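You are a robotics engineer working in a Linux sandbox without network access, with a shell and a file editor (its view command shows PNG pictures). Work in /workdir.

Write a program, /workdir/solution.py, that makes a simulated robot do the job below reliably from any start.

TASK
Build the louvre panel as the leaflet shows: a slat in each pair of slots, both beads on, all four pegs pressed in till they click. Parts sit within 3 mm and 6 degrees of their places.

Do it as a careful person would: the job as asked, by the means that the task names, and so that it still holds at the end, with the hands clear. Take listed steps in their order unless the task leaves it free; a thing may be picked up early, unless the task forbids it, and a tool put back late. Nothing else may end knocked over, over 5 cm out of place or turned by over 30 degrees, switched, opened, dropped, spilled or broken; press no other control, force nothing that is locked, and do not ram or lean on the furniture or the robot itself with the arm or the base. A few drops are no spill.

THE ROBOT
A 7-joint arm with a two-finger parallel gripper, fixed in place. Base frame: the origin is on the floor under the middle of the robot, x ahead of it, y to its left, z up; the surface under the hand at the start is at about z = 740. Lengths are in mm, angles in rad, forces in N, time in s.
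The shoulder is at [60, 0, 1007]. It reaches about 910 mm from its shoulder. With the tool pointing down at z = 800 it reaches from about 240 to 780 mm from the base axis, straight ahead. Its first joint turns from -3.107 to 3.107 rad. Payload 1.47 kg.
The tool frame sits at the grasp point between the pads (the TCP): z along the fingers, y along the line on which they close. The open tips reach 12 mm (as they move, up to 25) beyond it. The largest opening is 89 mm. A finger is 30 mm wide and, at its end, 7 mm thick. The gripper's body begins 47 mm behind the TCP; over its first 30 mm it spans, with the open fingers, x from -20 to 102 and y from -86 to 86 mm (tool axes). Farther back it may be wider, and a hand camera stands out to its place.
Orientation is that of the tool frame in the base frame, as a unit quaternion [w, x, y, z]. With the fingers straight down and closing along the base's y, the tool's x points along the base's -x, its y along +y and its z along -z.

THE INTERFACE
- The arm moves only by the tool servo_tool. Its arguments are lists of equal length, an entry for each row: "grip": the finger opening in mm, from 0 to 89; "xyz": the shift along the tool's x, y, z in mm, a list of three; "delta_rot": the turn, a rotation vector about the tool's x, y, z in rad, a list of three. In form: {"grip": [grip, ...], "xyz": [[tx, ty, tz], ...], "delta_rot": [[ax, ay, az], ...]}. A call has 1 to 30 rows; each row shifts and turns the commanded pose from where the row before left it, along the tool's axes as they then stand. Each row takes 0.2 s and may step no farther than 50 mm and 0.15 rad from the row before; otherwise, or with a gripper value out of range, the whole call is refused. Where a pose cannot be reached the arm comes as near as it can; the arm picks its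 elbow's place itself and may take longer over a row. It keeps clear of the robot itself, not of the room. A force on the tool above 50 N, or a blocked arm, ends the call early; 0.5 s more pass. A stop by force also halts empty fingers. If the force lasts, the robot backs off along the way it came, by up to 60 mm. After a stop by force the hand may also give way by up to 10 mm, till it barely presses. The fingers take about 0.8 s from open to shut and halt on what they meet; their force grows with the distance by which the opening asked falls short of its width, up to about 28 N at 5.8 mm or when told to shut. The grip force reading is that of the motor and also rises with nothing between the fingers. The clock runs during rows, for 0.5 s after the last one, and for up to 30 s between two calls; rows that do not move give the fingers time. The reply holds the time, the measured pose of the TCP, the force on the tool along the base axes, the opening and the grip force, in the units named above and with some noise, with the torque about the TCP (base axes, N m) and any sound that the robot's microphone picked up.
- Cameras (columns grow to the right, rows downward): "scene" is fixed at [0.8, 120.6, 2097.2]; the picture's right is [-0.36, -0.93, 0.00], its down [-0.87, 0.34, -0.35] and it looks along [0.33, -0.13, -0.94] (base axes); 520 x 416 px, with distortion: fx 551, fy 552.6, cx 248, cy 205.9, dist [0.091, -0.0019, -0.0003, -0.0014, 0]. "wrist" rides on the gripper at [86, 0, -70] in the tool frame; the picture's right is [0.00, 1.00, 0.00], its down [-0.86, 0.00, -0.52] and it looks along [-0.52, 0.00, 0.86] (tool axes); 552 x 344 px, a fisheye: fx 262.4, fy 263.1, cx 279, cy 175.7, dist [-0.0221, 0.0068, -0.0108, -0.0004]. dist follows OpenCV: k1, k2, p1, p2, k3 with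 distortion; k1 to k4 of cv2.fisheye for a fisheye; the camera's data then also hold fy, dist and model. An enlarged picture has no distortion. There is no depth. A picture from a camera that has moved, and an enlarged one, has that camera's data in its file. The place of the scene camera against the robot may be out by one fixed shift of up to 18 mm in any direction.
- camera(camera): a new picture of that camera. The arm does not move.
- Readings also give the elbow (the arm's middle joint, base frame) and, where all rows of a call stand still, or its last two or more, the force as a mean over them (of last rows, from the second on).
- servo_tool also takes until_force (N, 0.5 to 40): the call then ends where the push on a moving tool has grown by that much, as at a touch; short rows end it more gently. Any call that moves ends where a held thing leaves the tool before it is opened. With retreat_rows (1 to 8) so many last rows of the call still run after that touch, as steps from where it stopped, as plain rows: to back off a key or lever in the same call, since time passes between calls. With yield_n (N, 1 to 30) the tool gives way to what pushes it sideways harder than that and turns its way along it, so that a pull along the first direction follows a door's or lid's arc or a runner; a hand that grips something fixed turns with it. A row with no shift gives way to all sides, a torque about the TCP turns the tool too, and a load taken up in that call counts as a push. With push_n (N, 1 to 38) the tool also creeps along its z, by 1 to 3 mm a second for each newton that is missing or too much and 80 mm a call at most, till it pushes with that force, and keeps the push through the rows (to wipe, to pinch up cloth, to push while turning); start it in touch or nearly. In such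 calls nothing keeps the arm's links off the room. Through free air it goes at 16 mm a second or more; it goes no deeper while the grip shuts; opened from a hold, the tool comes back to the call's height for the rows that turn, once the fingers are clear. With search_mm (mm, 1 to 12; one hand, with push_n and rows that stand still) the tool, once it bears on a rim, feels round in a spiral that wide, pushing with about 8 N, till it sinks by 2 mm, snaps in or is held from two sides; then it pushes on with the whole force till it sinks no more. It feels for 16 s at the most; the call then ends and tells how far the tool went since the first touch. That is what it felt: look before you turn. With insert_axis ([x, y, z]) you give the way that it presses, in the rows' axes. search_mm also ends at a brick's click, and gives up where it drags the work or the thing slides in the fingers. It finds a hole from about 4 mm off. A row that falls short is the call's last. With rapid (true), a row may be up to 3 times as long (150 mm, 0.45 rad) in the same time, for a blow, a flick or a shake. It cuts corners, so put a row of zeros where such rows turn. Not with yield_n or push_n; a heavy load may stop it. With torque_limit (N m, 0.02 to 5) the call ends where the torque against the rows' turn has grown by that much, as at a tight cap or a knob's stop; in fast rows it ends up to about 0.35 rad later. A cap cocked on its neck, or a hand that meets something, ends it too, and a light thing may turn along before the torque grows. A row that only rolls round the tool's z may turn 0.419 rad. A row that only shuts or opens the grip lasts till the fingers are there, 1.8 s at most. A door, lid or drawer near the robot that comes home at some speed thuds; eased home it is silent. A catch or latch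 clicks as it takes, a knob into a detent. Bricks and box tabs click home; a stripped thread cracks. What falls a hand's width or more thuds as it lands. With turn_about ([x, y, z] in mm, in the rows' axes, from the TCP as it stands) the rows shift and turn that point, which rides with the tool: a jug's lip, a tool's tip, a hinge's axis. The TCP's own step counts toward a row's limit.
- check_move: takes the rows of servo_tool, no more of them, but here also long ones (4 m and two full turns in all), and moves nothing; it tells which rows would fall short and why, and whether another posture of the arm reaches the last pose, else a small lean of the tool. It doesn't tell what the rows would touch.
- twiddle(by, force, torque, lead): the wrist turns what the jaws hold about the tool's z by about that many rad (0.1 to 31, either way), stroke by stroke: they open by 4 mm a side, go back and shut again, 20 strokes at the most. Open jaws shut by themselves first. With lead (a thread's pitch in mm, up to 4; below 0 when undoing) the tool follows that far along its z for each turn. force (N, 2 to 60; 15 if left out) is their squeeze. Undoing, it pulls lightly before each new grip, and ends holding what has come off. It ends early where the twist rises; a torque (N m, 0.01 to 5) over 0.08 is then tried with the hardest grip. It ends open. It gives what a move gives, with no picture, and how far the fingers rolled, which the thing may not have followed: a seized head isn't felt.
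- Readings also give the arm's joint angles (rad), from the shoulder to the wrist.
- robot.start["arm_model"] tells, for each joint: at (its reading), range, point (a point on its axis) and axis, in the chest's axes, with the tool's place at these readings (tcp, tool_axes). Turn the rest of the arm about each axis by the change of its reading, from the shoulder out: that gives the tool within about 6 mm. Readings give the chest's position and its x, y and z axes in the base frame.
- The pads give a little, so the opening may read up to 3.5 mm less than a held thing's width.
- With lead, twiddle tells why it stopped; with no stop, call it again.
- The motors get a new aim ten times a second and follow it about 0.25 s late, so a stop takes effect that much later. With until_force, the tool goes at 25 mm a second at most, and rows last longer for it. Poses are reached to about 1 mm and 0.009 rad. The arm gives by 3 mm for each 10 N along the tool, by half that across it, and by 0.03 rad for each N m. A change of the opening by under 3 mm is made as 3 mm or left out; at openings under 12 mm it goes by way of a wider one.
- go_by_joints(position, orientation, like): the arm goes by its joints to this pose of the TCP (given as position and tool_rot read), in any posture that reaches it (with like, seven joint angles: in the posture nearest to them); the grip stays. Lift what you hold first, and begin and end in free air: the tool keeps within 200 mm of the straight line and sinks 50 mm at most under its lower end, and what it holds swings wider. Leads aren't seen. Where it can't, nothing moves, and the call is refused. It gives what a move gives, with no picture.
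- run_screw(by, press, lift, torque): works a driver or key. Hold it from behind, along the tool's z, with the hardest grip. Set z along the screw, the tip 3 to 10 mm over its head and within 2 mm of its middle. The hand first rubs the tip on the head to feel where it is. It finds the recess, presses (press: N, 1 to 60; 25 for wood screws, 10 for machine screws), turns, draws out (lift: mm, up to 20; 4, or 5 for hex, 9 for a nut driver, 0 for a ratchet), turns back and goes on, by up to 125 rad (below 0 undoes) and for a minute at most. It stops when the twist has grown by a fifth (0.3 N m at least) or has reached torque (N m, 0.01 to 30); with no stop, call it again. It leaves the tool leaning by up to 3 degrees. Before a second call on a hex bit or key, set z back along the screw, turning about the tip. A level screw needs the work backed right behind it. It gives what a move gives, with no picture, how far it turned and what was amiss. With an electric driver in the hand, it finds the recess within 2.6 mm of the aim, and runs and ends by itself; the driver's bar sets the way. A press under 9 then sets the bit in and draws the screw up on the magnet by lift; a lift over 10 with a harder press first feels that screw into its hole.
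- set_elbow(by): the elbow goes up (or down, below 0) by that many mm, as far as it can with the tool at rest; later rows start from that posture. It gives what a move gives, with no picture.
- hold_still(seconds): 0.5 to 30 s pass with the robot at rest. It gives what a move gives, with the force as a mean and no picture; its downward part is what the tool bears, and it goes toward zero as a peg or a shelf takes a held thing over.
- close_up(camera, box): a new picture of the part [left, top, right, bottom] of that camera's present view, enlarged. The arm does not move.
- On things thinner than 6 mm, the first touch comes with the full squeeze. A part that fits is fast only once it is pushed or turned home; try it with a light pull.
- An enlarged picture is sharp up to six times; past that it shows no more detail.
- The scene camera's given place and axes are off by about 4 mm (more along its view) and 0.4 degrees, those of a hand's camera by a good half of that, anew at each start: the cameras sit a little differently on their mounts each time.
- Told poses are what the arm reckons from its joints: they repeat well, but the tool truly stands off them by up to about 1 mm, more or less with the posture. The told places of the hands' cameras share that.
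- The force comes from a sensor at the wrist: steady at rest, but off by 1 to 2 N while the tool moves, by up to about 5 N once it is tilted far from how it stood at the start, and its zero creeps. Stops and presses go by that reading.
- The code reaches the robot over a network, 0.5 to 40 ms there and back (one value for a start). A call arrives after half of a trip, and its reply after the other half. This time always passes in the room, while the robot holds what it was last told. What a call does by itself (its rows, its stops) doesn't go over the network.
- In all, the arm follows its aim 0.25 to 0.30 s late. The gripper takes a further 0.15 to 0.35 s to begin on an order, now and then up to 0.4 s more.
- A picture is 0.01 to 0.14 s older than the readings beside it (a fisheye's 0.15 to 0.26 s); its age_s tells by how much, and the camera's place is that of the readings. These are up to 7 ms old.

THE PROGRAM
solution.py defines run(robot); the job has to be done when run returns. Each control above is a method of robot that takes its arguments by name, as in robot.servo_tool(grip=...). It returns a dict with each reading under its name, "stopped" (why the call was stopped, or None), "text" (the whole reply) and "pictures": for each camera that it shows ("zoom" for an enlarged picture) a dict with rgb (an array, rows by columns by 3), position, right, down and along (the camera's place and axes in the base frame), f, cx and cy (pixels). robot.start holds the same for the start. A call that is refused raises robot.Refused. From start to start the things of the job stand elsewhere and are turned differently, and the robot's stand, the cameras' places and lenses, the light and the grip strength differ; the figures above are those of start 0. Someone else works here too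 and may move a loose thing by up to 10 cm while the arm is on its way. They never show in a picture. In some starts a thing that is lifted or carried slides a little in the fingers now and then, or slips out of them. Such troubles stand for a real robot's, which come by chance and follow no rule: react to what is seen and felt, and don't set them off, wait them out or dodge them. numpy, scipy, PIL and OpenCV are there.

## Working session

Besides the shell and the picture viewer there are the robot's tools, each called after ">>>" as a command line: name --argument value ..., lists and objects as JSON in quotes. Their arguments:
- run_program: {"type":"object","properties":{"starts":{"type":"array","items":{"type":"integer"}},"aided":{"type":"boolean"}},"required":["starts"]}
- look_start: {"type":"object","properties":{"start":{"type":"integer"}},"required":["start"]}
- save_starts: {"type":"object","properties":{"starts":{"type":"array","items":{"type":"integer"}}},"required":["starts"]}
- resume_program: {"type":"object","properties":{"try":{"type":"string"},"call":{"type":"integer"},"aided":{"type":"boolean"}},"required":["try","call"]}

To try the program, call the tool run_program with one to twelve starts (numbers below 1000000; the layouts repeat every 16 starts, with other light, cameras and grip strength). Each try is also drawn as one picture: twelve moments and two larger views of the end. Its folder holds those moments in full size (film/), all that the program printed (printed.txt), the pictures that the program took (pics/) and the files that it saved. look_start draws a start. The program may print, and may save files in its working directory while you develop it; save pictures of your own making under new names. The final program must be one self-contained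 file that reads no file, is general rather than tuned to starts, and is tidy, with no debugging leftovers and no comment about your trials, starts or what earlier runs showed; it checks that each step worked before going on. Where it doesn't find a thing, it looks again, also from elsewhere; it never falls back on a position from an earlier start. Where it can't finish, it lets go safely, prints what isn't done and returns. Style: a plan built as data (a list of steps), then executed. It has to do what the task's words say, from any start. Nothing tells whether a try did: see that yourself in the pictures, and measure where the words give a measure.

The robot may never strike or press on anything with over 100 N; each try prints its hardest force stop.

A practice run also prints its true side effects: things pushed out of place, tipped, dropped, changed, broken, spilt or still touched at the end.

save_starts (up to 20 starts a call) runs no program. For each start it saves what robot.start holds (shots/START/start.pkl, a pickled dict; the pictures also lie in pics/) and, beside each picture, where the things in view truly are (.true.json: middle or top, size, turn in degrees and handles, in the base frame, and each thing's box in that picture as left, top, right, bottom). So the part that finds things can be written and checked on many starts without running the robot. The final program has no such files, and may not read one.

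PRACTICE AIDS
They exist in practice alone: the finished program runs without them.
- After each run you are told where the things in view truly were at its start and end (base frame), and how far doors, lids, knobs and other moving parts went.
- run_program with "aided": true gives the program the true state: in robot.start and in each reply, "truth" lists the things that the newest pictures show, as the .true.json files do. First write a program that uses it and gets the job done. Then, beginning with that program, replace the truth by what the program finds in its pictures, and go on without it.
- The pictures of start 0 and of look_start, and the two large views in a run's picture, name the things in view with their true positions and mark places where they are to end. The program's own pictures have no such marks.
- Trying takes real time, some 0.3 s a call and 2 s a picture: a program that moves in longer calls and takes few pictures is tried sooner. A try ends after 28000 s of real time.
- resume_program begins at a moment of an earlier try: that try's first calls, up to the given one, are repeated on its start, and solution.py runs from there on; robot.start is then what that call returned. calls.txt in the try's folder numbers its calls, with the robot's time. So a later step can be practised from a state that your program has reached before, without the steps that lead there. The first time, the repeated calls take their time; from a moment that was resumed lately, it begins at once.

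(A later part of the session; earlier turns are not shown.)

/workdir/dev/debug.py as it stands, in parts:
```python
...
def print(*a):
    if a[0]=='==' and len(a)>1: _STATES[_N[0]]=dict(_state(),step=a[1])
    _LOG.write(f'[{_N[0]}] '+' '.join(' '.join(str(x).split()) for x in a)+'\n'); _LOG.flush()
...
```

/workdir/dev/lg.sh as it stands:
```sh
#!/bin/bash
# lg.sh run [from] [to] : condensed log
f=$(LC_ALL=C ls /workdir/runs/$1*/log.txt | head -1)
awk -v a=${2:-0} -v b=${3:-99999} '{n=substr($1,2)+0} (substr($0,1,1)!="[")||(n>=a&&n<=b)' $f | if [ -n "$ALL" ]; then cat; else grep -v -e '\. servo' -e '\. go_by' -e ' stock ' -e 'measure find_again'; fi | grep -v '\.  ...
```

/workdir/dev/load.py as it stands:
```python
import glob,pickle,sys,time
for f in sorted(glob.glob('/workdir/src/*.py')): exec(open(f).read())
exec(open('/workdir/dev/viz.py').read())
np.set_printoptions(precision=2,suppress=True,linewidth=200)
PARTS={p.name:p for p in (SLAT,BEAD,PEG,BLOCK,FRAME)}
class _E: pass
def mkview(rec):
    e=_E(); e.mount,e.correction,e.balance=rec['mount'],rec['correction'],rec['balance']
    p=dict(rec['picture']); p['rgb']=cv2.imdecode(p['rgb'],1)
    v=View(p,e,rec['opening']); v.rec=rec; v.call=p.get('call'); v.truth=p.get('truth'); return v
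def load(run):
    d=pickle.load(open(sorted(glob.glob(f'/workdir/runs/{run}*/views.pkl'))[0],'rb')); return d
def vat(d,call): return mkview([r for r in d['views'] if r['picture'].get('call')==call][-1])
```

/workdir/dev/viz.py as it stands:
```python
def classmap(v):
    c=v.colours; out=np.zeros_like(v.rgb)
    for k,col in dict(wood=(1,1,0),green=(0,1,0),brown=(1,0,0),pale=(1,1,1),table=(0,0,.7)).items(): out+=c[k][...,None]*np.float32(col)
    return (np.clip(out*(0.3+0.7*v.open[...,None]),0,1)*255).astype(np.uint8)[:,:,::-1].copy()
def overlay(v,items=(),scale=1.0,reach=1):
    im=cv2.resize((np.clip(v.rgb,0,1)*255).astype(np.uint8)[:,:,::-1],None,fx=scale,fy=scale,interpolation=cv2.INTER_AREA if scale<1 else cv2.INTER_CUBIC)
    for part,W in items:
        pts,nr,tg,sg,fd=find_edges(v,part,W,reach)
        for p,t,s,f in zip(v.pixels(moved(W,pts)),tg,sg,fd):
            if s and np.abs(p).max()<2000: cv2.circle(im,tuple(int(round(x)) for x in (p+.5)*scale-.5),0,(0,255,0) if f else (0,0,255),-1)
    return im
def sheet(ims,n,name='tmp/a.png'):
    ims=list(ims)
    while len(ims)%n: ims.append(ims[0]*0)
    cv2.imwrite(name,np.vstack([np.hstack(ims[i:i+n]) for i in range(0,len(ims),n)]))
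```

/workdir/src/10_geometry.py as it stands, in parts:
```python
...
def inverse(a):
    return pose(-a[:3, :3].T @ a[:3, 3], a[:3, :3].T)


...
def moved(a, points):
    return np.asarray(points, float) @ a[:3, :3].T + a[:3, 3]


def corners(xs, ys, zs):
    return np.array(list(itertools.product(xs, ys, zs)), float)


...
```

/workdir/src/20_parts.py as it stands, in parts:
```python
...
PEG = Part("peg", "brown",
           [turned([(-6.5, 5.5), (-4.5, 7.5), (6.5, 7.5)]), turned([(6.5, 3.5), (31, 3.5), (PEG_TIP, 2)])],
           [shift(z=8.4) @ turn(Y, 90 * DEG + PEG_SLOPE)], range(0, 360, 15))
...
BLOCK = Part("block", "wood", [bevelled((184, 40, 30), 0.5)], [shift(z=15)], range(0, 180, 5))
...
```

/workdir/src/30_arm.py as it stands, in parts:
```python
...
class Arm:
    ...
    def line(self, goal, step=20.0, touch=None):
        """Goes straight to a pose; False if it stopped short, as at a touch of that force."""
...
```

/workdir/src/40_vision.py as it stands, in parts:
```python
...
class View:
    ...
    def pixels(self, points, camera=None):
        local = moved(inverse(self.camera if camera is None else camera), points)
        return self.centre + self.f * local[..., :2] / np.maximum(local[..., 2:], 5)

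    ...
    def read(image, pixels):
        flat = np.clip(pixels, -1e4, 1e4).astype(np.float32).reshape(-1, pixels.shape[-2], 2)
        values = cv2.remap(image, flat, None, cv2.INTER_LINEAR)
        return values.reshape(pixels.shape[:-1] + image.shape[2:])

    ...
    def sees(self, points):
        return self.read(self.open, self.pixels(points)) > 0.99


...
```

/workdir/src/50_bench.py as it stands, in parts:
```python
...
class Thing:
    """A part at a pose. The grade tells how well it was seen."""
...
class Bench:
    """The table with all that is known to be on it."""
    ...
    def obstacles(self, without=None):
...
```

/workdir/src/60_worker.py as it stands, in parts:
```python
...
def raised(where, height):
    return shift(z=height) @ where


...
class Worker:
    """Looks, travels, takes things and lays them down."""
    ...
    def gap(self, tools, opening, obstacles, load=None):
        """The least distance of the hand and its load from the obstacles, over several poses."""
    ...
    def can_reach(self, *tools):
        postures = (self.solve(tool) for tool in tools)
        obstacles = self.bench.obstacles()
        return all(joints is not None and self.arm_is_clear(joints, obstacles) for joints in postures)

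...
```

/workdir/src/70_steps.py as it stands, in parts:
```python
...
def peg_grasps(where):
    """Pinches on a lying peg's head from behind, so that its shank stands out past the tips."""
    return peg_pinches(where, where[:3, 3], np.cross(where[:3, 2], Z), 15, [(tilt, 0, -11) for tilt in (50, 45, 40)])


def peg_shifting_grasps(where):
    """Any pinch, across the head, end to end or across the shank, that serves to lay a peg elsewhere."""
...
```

```bash
cd /workdir && ALL=1 W=220 dev/lg.sh 025_start11 575 612; echo; ALL=1 W=250 N=40 dev/lg.sh 025_start13 270 320 | grep -v go_by
```

```text
[576] follow [ 0.1 -0. ] -0.03 [(3, [0.0, -0.0])]
[577] . go_by t 810.9 [773.7, 140.7, 934.0] F [0.0, -0.5, 0.1] w 88.6   
[579] stock 579 0.6s ['block [715 56 754] 0.93', 'peg [795 144 746] 0.79']
[580] . servo t 815.0 [774.2, 139.0, 932.5] F [0.0, -0.4, 0.1] w 43.9   
[581] . go_by t 816.9 [789.3, 145.6, 839.5] F [0.1, -0.3, 0.4] w 43.9   
[582] . servo t 817.9 [788.3, 145.4, 818.9] F [0.2, -0.5, 0.1] w 43.9   
[584] measure find_again peg grade 0.83 [-0.11 -0.53 0. ] [-0. -0. 0.77] true-fit [ 0. -1.3 0.3] tilt 81
[585] . servo t 820.6 [788.7, 144.5, 814.2] F [0.4, -0.2, 0.2] w 24.1   
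[586] . servo t 822.4 [789.0, 145.0, 798.3] F [0.4, -0.1, 1.1] w 24.1 touch stopped in row 6: TOUCHED 
[586] TROUBLE the fingers met something over the peg
[587] . servo t 823.5 [787.4, 145.4, 804.1] F [0.2, -0.2, 0.2] w 24.1   
[588] . servo t 825.2 [776.0, 147.9, 846.4] F [0.2, 0.1, 0.2] w 24.1   
[589] . servo t 827.0 [776.1, 148.1, 846.0] F [0.3, -0.2, 0.2] w 88.9   
[590] . go_by t 828.9 [774.4, 139.8, 932.9] F [0.1, -0.4, -0.2] w 88.9   
[592] stock 592 0.5s ['block [714 56 754] 0.94', 'peg [795 144 746] 0.80']
[593] . go_by t 832.9 [425.9, 311.7, 936.9] F [-0.1, 0.2, 0.1] w 88.9   
[595] follow [0. 0.] 0.00 []
[595] peg brown [0. 0. 0. 0. 0. 0. 0.]
[595] TROUBLE check failed
[595] == fit peg 4
[596] . go_by t 835.4 [424.5, 312.5, 937.0] F [-0.2, 0.2, 0.2] w 88.9   
[598] follow [-0.18 -0.09] 0.02 [(3, [-0.0, -0.0])]
[599] . go_by t 838.1 [775.2, 140.7, 932.7] F [0.1, 0.1, 0.1] w 88.9   
[601] stock 601 0.6s ['block [714 56 754] 0.95', 'peg [795 144 746] 0.86']
[602] . servo t 841.5 [774.3, 140.6, 932.9] F [0.2, -0.4, 0.0] w 43.9   
[603] . go_by t 843.4 [788.5, 144.9, 839.1] F [0.4, -0.2, 0.2] w 43.9   
[604] . servo t 844.3 [788.6, 145.7, 819.2] F [0.0, -0.3, 0.4] w 43.9   
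[606] measure find_again peg grade 0.82 [ 0.31 -0.62 0. ] [ 0. -0. 0.82] true-fit [-0.2 -1.3 0.3] tilt 81
[607] . servo t 847.1 [788.5, 145.0, 814.0] F [0.1, 0.0, 0.5] w 24.1   
[608] . servo t 849.0 [788.4, 145.4, 798.1] F [0.5, 0.6, 0.8] w 24.1 touch stopped in row 7: TOUCHED 
[608] TROUBLE the fingers met something over the peg
[609] . servo t 850.1 [787.0, 145.5, 804.0] F [0.3, -0.2, 0.4] w 24.1   
[610] . servo t 851.8 [776.0, 147.9, 846.1] F [0.1, -0.1, 0.3] w 24.1   
[611] . servo t 853.5 [776.0, 147.9, 846.2] F [0.2, -0.2, 0.3] w 88.6   
[612] . go_by t 855.5 [774.5, 140.7, 933.0] F [0.0, -0.3, 0.0] w 88.6   

[270] . servo t 399.5 [603.9, 76.0, 816.5] F [0.3, 1.7, -0.3] w 26.0 touch  
[270] bead at [ 0.97 -2.83 7.28] [-1.7 0.29 -0.3 ]
[271] . servo t 401.3 [604.4, 77.4, 807.8] F [-0.5, 0.8, 2.1] w 26.0 touch  
[271] bead at [ 0.88 -2.62 -0.15] [-0.8 -0.5 2.1]
[272] . servo t 402.9 [607.9, 77.9, 808.0] F [-5.4, -0.9, 4.2] w 26.0 touch  
[272] bead at [0.44 0.66 0.13] [ 0.92 -5.4 4.2 ]
[273] . servo t 404.4 [607.6, 77.8, 808.0] F [-0.3, 0.0, -0.4] w 36.0   
[274] . servo t 405.8 [609.7, 79.1, 814.4] F [-0.3, 0.2, -0.3] w 36.0   
[275] . servo t 407.6 [609.7, 79.0, 858.5] F [-0.4, 0.2, -0.3] w 36.0   
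[276] . servo t 408.9 [609.6, 79.0, 858.2] F [-0.3, 0.2, -0.3] w 88.8   
[279] follow [0.7 0.93] -0.15 [(0, [-0.2, -0.3]), (1, [-0.1, 0.0]), (2, [-0.1, -0.2]), (3, [0.2, 0.2])]
[279] == fit bead 2
[282] stock 282 1.0s ['block [ 521 -335 756] 0.71', 'bead [ 537 -291 748] 1.00', 'peg [ 391 -227 748] 0.98', 'peg [ 582 -416 748] 0.96', 'peg [ 471 -408 748] 0.96']
[285] stock 285 1.1s ['block [ 521 -335 756] 0.73', 'bead? [ 536 -291 748] 0.23', 'peg [ 581 -416 748] 0.98', 'peg [ 470 -409 748] 0.97', 'peg [ 396 -471 748] 0.94']
[288] stock 288 2.1s ['block? [ 521 -338 756] 0.58', 'bead? [ 537 -291 748] 0.29', 'peg [ 397 -470 748] 0.93', 'peg [ 582 -415 748] 0.89', 'peg [ 471 -407 748] 0.86', 'peg [ 391 -226 748] 0.76']
[291] stock 291 1.9s ['block [ 521 -334 756] 0.84', 'bead? [ 537 -290 748] 0.29', 'peg [ 471 -407 748] 0.82', 'peg [ 582 -415 748] 0.73']
[294] stock 294 1.2s []
[297] stock 297 0.1s []
[300] stock 300 0.9s ['block [ 521 -337 756] 0.64', 'bead [ 537 -291 748] 1.00', 'peg [ 471 -409 748] 1.00', 'peg [ 581 -416 748] 0.96', 'peg [ 391 -227 748] 0.89']
[303] stock 303 1.0s ['block? [ 522 -334 756] 0.92', 'bead? [ 537 -291 748] 0.22', 'peg [ 582 -416 748] 0.97', 'peg [ 397 -471 748] 0.94']
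[306] stock 306 2.1s ['block [ 521 -334 756] 0.93', 'bead? [ 537 -291 748] 0.28', 'peg [ 391 -226 748] 0.95', 'peg [ 582 -416 748] 0.87', 'peg [ 471 -408 748] 0.82']
[309] stock 309 0.9s ['block? [ 518 -334 756] 0.61', 'bead? [ 538 -291 748] 0.29']
[312] stock 312 1.0s []
[315] stock 315 0.3s []
[318] stock 318 0.9s ['block [ 521 -334 756] 0.94', 'bead [ 537 -290 748] 1.00', 'peg [ 471 -408 748] 0.96', 'peg [ 582 -415 748] 0.95', 'peg [ 397 -470 748] 0.91']
[318] TROUBLE no bead is to be had
```

View /workdir/runs/025_start13/film.png

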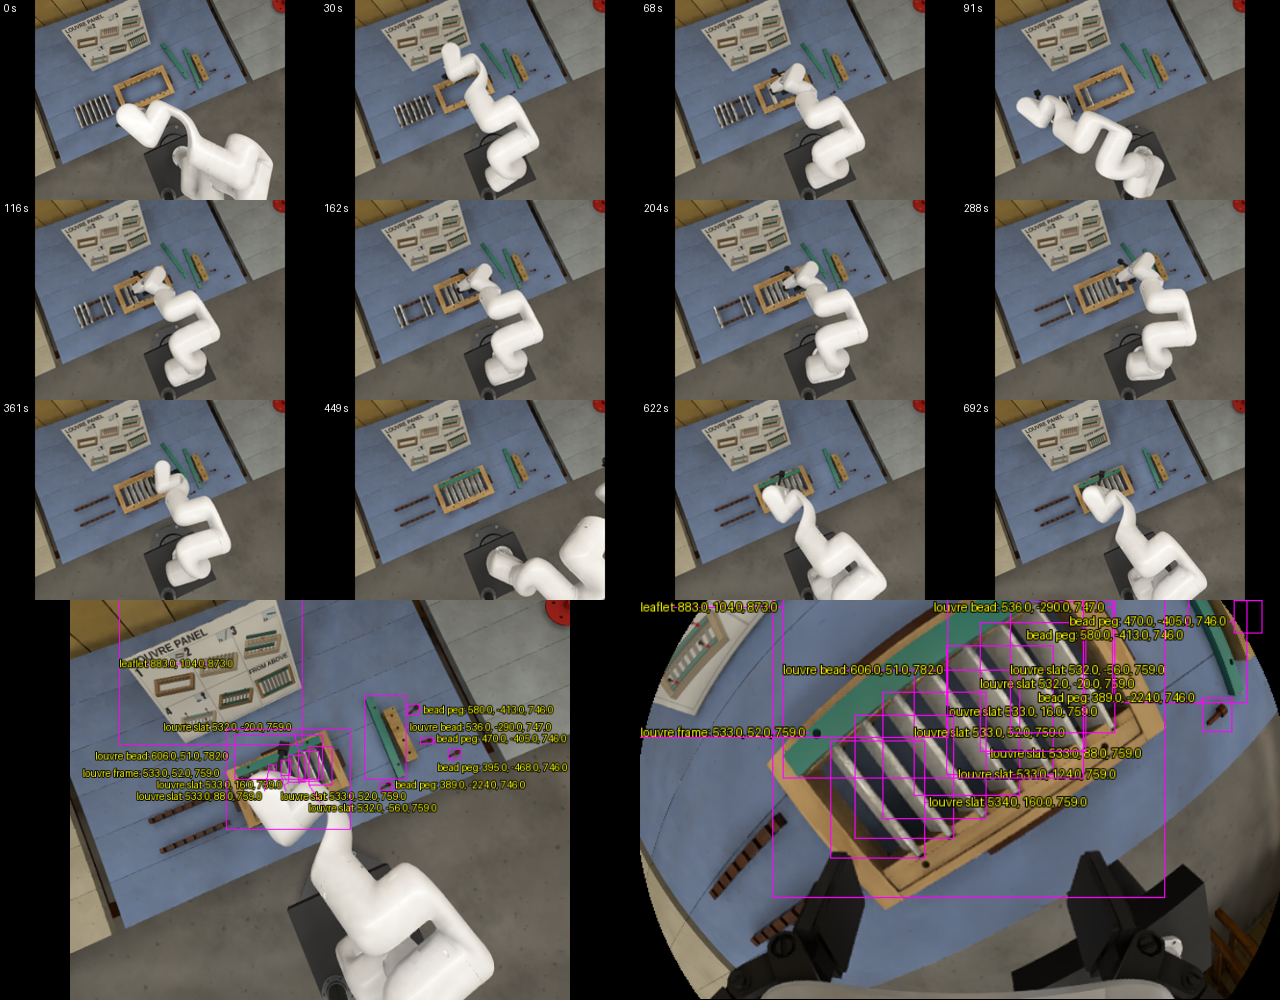

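```bash
cd /workdir && cat dev/show.py; python3 dev/show.py 025_start11 0.6 2 579 584; ls runs/025_start11/film; sed -n '583,588p' runs/025_start11/calls.txt | cut -c1-300
```

```text
# usage: show.py run scale cols call...
exec(open('/workdir/dev/load.py').read())
d=load(sys.argv[1]); ims=[]
for c in sys.argv[4:]:
    cm=c.endswith('c'); v=vat(d,int(c.rstrip('c')))
    if cm: ims.append(cv2.resize(classmap(v),None,fx=float(sys.argv[2]),fy=float(sys.argv[2]))); continue
    im=overlay(v,[(PARTS[f[1]],f[6]) for f in v.rec['fits']],scale=float(sys.argv[2])); cv2.putText(im,c,(3,14),0,.5,(0,255,255)); ims.append(im)
sheet(ims,int(sys.argv[3]))
00_0s.png
01_42s.png
02_75s.png
03_113s.png
04_157s.png
05_220s.png
06_306s.png
07_424s.png
08_587s.png
09_687s.png
10_804s.png
11_935s.png
583 818.9 s hold_still
584 818.9 s close_up
585 820.6 s servo_tool
586 822.4 s servo_tool
587 823.5 s servo_tool
588 825.2 s servo_tool
```

View /workdir/tmp/a.png

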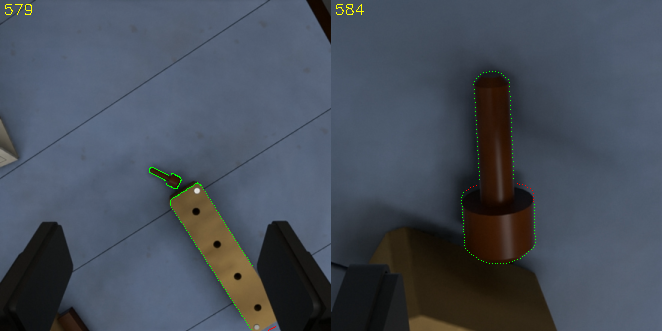

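```bash
cd /workdir && cat dev/load.py | head -50; cat dev/mkresume.py; ls shots | head -30 | tr '\n' ' '
```

```text
import glob,pickle,sys,time
for f in sorted(glob.glob('/workdir/src/*.py')): exec(open(f).read())
exec(open('/workdir/dev/viz.py').read())
np.set_printoptions(precision=2,suppress=True,linewidth=200)
PARTS={p.name:p for p in (SLAT,BEAD,PEG,BLOCK,FRAME)}
class _E: pass
def mkview(rec):
    e=_E(); e.mount,e.correction,e.balance=rec['mount'],rec['correction'],rec['balance']
    p=dict(rec['picture']); p['rgb']=cv2.imdecode(p['rgb'],1)
    v=View(p,e,rec['opening']); v.rec=rec; v.call=p.get('call'); v.truth=p.get('truth'); return v
def load(run):
    d=pickle.load(open(sorted(glob.glob(f'/workdir/runs/{run}*/views.pkl'))[0],'rb')); return d
def vat(d,call): return mkview([r for r in d['views'] if r['picture'].get('call')==call][-1])
# mkresume.py run call [last step name] -> dev/resume.py
import sys,pickle,glob,base64,zlib
d=pickle.load(open(sorted(glob.glob(f'/workdir/runs/{sys.argv[1]}*/views.pkl'))[0],'rb'))
st=d['states'][int(sys.argv[2])]; last=sys.argv[3] if len(sys.argv)>3 else None
open('/workdir/dev/resume.py','w').write(f'''
import base64,zlib
_ST=pickle.loads(zlib.decompress(base64.b64decode({base64.b64encode(zlib.compress(pickle.dumps(st)))!r})))
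_N[0]={sys.argv[2]}
_names=[s.name for s in PLAN]; PLAN=PLAN[_names.index(_ST['step']):{"_names.index(%r)+1"%last if last else ""}]
def _wi2(s,robot):
    _wi(s,robot); b=s.bench
    def t(x): r=Thing(globals()[x[0]],x[1],x[2]); r.sure=x[3]; return r
    s.eye.mount,s.eye.correction,s.eye.balance,s.eye.count=_ST['eye']; s.arm.aim=_ST['aim'] if _ST['aim'] is not None else s.arm.at; s.arm.opening=_ST['opening']
    b.table_z,b.frame,b.leaflet=_ST['table_z'],_ST['frame'],_ST['leaflet']
    b.loose=[t(x) for x in _ST['loose']]; b.fixed=[t(x) for x in _ST['fixed']]; b.built={{k:t(x) for k,x in _ST['built'].items()}}
    b.is_table=np.unpackbits(_ST['is_table'])[:len(b.grid)].astype(bool)
Worker.__init__=_wi2
''')
print(st['step'])
0 1 10 11 12 13 14 15 2 3 4 5 6 7 8 9 
```

```bash
cd /workdir && cat >> dev/load.py <<'EOF'
def mkbench(s):
    b=Bench(); b.table_z,b.frame,b.leaflet=s['table_z'],s['frame'],s['leaflet']
    def t(x): r=Thing(globals()[x[0]],x[1],x[2]); r.sure=x[3]; return r
    b.loose=[t(x) for x in s['loose']]; b.fixed=[t(x) for x in s['fixed']]; b.built={k:t(x) for k,x in s['built'].items()}
    b.is_table=np.unpackbits(s['is_table'])[:len(b.grid)].astype(bool); return b
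def mkworker(s,start):
    st=pickle.load(open(f'/workdir/shots/{start%16}/start.pkl','rb'))
    class R: pass
    r=R(); r.start=st; r.camera=lambda **k: st
    w=Worker(r); w.bench=mkbench(s); w.eye.mount,w.eye.correction=s['eye'][:2]; return w
EOF
cat > tmp/t.py <<'EOF'
exec(open('/workdir/dev/load.py').read())
d=load('025_start11'); s=d['states'][595]; w=mkworker(s,11); b=w.bench
for t in b.loose: print(t.part.name,t.place,t.sure,t.where[:3,0],t.where[:3,2])
peg=[t for t in b.loose if t.part is PEG][0]; blk=[t for t in b.loose if t.part is BLOCK][0]
print('peg in block',moved(inverse(blk.where),peg.where[:3,3]))
table,*others=b.obstacles(without=peg)
for g in list(peg_grasps(peg.where))+list(peg_shifting_grasps(peg.where)):
    way=[raised(g.tool,h) for h in (0,12,25,50)]
    if w.can_reach(way[0],way[-1]): print(g.width,g.tool[:3,3],g.tool[:3,2],[round(w.gap([x],g.opening,others),1) for x in way],[round(w.gap([raised(g.tool,h)],g.opening,others),1) for h in (5,18,29,32,38)])
EOF
python3 tmp/t.py
```

```text
block [714.47  55.91 754.3 ] True [0.72 0.69 0.  ] [0. 0. 1.]
peg [794.64 143.92 745.99] True [-0.04 -0.15 -0.99] [ 0.26  0.95 -0.16]
peg in block [109.54   2.78  -6.6 ]
15 [790.03 126.69 767.98] [ 0.2   0.74 -0.64] [np.float64(-9.4), np.float64(-2.4), np.float64(3.7), np.float64(22.9)] [np.float64(-5.7), np.float64(-0.1), np.float64(6.6), np.float64(8.6), np.float64(12.9)]
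15 [790.46 128.27 768.67] [ 0.18  0.68 -0.71] [np.float64(-8.6), np.float64(-1.7), np.float64(4.3), np.float64(22.6)] [np.float64(-5.2), np.float64(1.0), np.float64(6.5), np.float64(8.7), np.float64(12.4)]
15 [790.92 130.   769.14] [ 0.17  0.62 -0.77] [np.float64(-7.2), np.float64(-1.4), np.float64(4.9), np.float64(22.4)] [np.float64(-4.6), np.float64(1.7), np.float64(6.5), np.float64(8.5), np.float64(12.0)]
15 [792.62 136.36 768.8 ] [ 0.09  0.33 -0.94] [np.float64(-2.2), np.float64(-0.0), np.float64(3.5), np.float64(21.5)] [np.float64(-1.7), np.float64(1.6), np.float64(5.0), np.float64(5.8), np.float64(10.2)]
15 [792.62 136.36 768.8 ] [ 0.09  0.33 -0.94] [np.float64(-2.2), np.float64(-0.0), np.float64(3.5), np.float64(21.5)] [np.float64(-1.7), np.float64(1.6), np.float64(5.0), np.float64(5.8), np.float64(10.2)]
15 [791.09 130.62 769.39] [ 0.15  0.55 -0.82] [np.float64(-5.7), np.float64(-2.0), np.float64(3.6), np.float64(21.9)] [np.float64(-4.8), np.float64(0.8), np.float64(5.8), np.float64(7.0), np.float64(11.0)]
15 [789.63 125.18 767.98] [ 0.2   0.74 -0.64] [np.float64(-10.7), np.float64(-3.2), np.float64(3.3), np.float64(22.4)] [np.float64(-7.0), np.float64(-0.1), np.float64(5.5), np.float64(7.8), np.float64(11.9)]
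15 [791.09 130.62 769.39] [ 0.15  0.55 -0.82] [np.float64(-5.7), np.float64(-2.0), np.float64(3.6), np.float64(21.9)] [np.float64(-4.8), np.float64(0.8), np.float64(5.8), np.float64(7.0), np.float64(11.0)]
15 [786.36 134.85 769.11] [ 0.25 -0.06 -0.97] [np.float64(-7.4), np.float64(-6.0), np.float64(-3.9), np.float64(21.1)] [np.float64(-7.3), np.float64(-5.4), np.float64(0.1), np.float64(3.1), np.float64(9.1)]
15 [783.96 124.11 769.11] [ 0.25 -0.06 -0.97] [np.float64(-13.1), np.float64(-13.1), np.float64(-3.9), np.float64(21.0)] [np.float64(-12.8), np.float64(-10.9), np.float64(0.0), np.float64(3.0), np.float64(9.0)]
15 [788.75 145.59 769.11] [ 0.25 -0.06 -0.97] [np.float64(0.8), np.float64(1.6), np.float64(3.5), np.float64(21.5)] [np.float64(0.8), np.float64(2.4), np.float64(3.9), np.float64(5.0), np.float64(9.9)]
15 [786.36 134.85 769.11] [ 0.25 -0.06 -0.97] [np.float64(-7.4), np.float64(-6.0), np.float64(-3.9), np.float64(21.1)] [np.float64(-7.3), np.float64(-5.4), np.float64(0.1), np.float64(3.1), np.float64(9.1)]
15 [788.75 145.59 769.11] [ 0.25 -0.06 -0.97] [np.float64(0.8), np.float64(1.6), np.float64(3.5), np.float64(21.5)] [np.float64(0.8), np.float64(2.4), np.float64(3.9), np.float64(5.0), np.float64(9.9)]
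15 [783.96 124.11 769.11] [ 0.25 -0.06 -0.97] [np.float64(-13.1), np.float64(-13.1), np.float64(-3.9), np.float64(21.0)] [np.float64(-12.8), np.float64(-10.9), np.float64(0.0), np.float64(3.0), np.float64(9.0)]
39 [797.69 145.23 767.75] [ 0.33 -0.09 -0.94] [np.float64(-5.9), np.float64(-4.0), np.float64(-0.1), np.float64(21.7)] [np.float64(-4.9), np.float64(-1.1), np.float64(0.7), np.float64(3.7), np.float64(9.7)]
39 [797.69 145.23 767.75] [ 0.33 -0.09 -0.94] [np.float64(-5.9), np.float64(-4.0), np.float64(-0.1), np.float64(21.7)] [np.float64(-4.9), np.float64(-1.1), np.float64(0.7), np.float64(3.7), np.float64(9.7)]
39 [791.54 146.88 768.48] [ 0.55 -0.15 -0.82] [np.float64(-8.3), np.float64(-4.8), np.float64(0.3), np.float64(21.6)] [np.float64(-6.7), np.float64(-1.4), np.float64(0.6), np.float64(3.6), np.float64(9.6)]
39 [785.34 148.53 767.26] [ 0.74 -0.2  -0.64] [np.float64(-10.4), np.float64(-5.6), np.float64(0.1), np.float64(21.4)] [np.float64(-8.5), np.float64(-3.3), np.float64(0.8), np.float64(3.5), np.float64(9.4)]
39 [791.54 146.88 768.48] [ 0.55 -0.15 -0.82] [np.float64(-8.3), np.float64(-4.8), np.float64(0.3), np.float64(21.6)] [np.float64(-6.7), np.float64(-1.4), np.float64(0.6), np.float64(3.6), np.float64(9.6)]
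```

```bash
cd /workdir && cat > tmp/t.py <<'EOF'
exec(open('/workdir/dev/load.py').read())
d=load('025_start11'); s=d['states'][595]; w=mkworker(s,11); b=w.bench
blk=[t for t in b.loose if t.part is BLOCK][0]
ims=[]
for c in (584,592):
    v=vat(d,c); im=(np.clip(v.rgb*1.5,0,1)*255).astype(np.uint8)[:,:,::-1].copy()
    P=v.pixels(moved(blk.where,corners((-92,92),(-20,20),(-15,15))))
    for i in range(8):
        for k in (1,2,4):
            if not i&k: cv2.line(im,tuple((P[i]*16).astype(int).tolist()),tuple((P[i|k]*16).astype(int).tolist()),(0,0,255),1,cv2.LINE_AA,4)
    if c==592: im=cv2.resize(im[250:550,230:480],None,fx=2,fy=2,interpolation=cv2.INTER_CUBIC)
    ims.append(im); print([ (x['name'],x['centre'],x.get('size')) for x in v.truth])
sheet(ims,2)
EOF
python3 tmp/t.py
```

```text
[('louvre slat', [533.0, 265.0, 759.0], [7.0, 139.0, 35.0]), ('louvre slat', [508.0, 291.0, 759.0], [7.0, 139.0, 35.0]), ('louvre slat', [459.0, 344.0, 759.0], [7.0, 139.0, 35.0]), ('louvre slat', [385.0, 423.0, 759.0], [7.0, 139.0, 35.0]), ('louvre slat', [484.0, 318.0, 759.0], [7.0, 139.0, 35.0]), ('louvre slat', [410.0, 397.0, 759.0], [7.0, 139.0, 35.0]), ('louvre slat', [435.0, 370.0, 759.0], [7.0, 139.0, 35.0]), ('louvre bead', [406.0, 293.0, 782.0], [283.0, 26.0, 14.0]), ('louvre bead', [513.0, 394.0, 782.0], [283.0, 26.0, 14.0]), ('bead peg', [470.0, 217.0, 783.0], [15.0, 15.0, 39.0]), ('bead peg', [448.0, 470.0, 782.0], [15.0, 15.0, 39.0]), ('bead peg', [795.0, 144.0, 746.0], [15.0, 15.0, 39.0]), ('bead peg', [334.0, 364.0, 782.0], [15.0, 15.0, 39.0]), ('louvre frame', [459.0, 344.0, 759.0], [340.0, 194.0, 39.0]), ('leaflet', [747.0, 545.0, 873.0], [420.0, 193.0, 265.0])]
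[('louvre slat', [533.0, 265.0, 759.0], [7.0, 139.0, 35.0]), ('louvre slat', [508.0, 291.0, 759.0], [7.0, 139.0, 35.0]), ('louvre slat', [459.0, 344.0, 759.0], [7.0, 139.0, 35.0]), ('louvre slat', [385.0, 423.0, 759.0], [7.0, 139.0, 35.0]), ('louvre slat', [484.0, 318.0, 759.0], [7.0, 139.0, 35.0]), ('louvre slat', [410.0, 397.0, 759.0], [7.0, 139.0, 35.0]), ('louvre slat', [435.0, 370.0, 759.0], [7.0, 139.0, 35.0]), ('louvre bead', [406.0, 293.0, 782.0], [283.0, 26.0, 14.0]), ('louvre bead', [513.0, 394.0, 782.0], [283.0, 26.0, 14.0]), ('bead peg', [470.0, 217.0, 783.0], [15.0, 15.0, 39.0]), ('bead peg', [448.0, 470.0, 782.0], [15.0, 15.0, 39.0]), ('bead peg', [795.0, 144.0, 746.0], [15.0, 15.0, 39.0]), ('bead peg', [334.0, 364.0, 782.0], [15.0, 15.0, 39.0]), ('louvre frame', [459.0, 344.0, 759.0], [340.0, 194.0, 39.0]), ('leaflet', [747.0, 545.0, 873.0], [420.0, 193.0, 265.0])]Traceback (most recent call last):
  File "/workdir/tmp/t.py", line 13, in <module>
    sheet(ims,2)
    ~~~~~^^^^^^^
  File "<string>", line 15, in sheet
    return _nx.concatenate(arrs, 1, dtype=dtype, casting=casting)
           ~~~~~~~~~~~~~~~^^^^^^^^^^^^^^^^^^^^^^^^^^^^^^^^^^^^^^^
ValueError: all the input array dimensions except for the concatenation axis must match exactly, but along dimension 0, the array at index 0 has size 552 and the array at index 1 has size 600
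```

View /workdir/tmp/a.png

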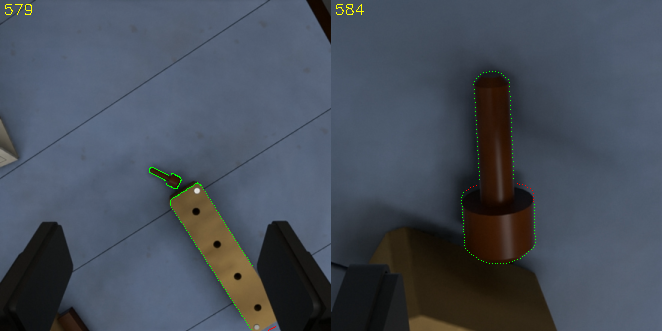

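```bash
cd /workdir && sed -i 's/im\[250:550,230:480\],None,fx=2,fy=2/im[276:552,220:496],None,fx=2,fy=2/; s/; print(\[ (x.*$//' tmp/t.py && python3 tmp/t.py
```

```text
(no output)
```

View /workdir/tmp/a.png

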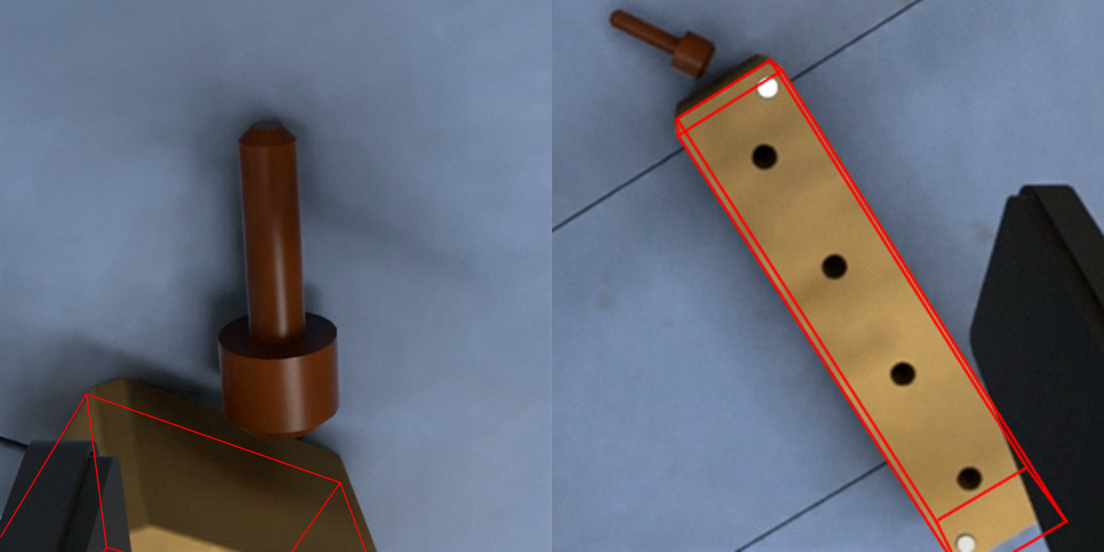

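```bash
cd /workdir && cat > tmp/t.py <<'EOF'
exec(open('/workdir/dev/load.py').read())
ims=[]
for run in ('025_start11','025_start13','025_start8','025_start9','025_start15'):
    d=load(run); fr=d['frame']; n=0; out=[]
    for r in d['views']:
        for f in r['fits']:
            if f[1]=='block' and f[7]>0.8:
                p=moved(inverse(fr),f[6][:3,3]); sg=np.sign(p[0]); out.append((p*sg)[:2].round(0).tolist())
                v=mkview(r)
                if n<2 and v.camera[2,3]<1100 and v.sees(moved(f[6],BLOCK.vertices)).all():
                    n+=1
                    g=np.stack(np.meshgrid(np.arange(-125,100,.25),np.arange(355,415,.25),-5.),-1)[:,:,0][...,[1,0,2]]*[sg,sg,1]
                    im=(np.clip(v.read(v.rgb,v.pixels(moved(fr,g)))*1.3,0,1)*255).astype(np.uint8)[:,:,::-1].copy()
                    for x in range(-120,100,10): cv2.line(im,((x+125)*4,0),((x+125)*4,12 if x%50 else 30),(0,0,255))
                    ims.append(im)
    print(run,out[:14])
sheet(ims[:5],1)
EOF
python3 tmp/t.py
```

```text
025_start11 [[386.0, -8.0], [385.0, -8.0], [386.0, -8.0], [385.0, -13.0], [385.0, -13.0], [385.0, -11.0], [385.0, -13.0], [385.0, -13.0], [385.0, -13.0], [385.0, -13.0], [385.0, -12.0], [385.0, -8.0], [385.0, -13.0], [385.0, -13.0]]
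025_start13 [[386.0, -11.0], [387.0, -10.0], [388.0, -11.0], [386.0, -11.0], [387.0, -10.0], [387.0, -11.0], [386.0, -11.0], [387.0, -11.0], [386.0, -11.0], [386.0, -11.0], [387.0, -11.0], [386.0, -10.0], [387.0, -11.0], [387.0, -11.0]]
025_start8 [[389.0, -9.0], [385.0, -11.0], [384.0, -11.0], [385.0, -11.0], [384.0, -11.0]]
025_start9 [[388.0, -9.0], [386.0, -13.0], [386.0, -11.0], [386.0, -11.0], [385.0, -9.0]]
025_start15 [[384.0, -7.0], [385.0, -7.0], [384.0, -8.0], [384.0, -8.0], [386.0, -7.0]]
```

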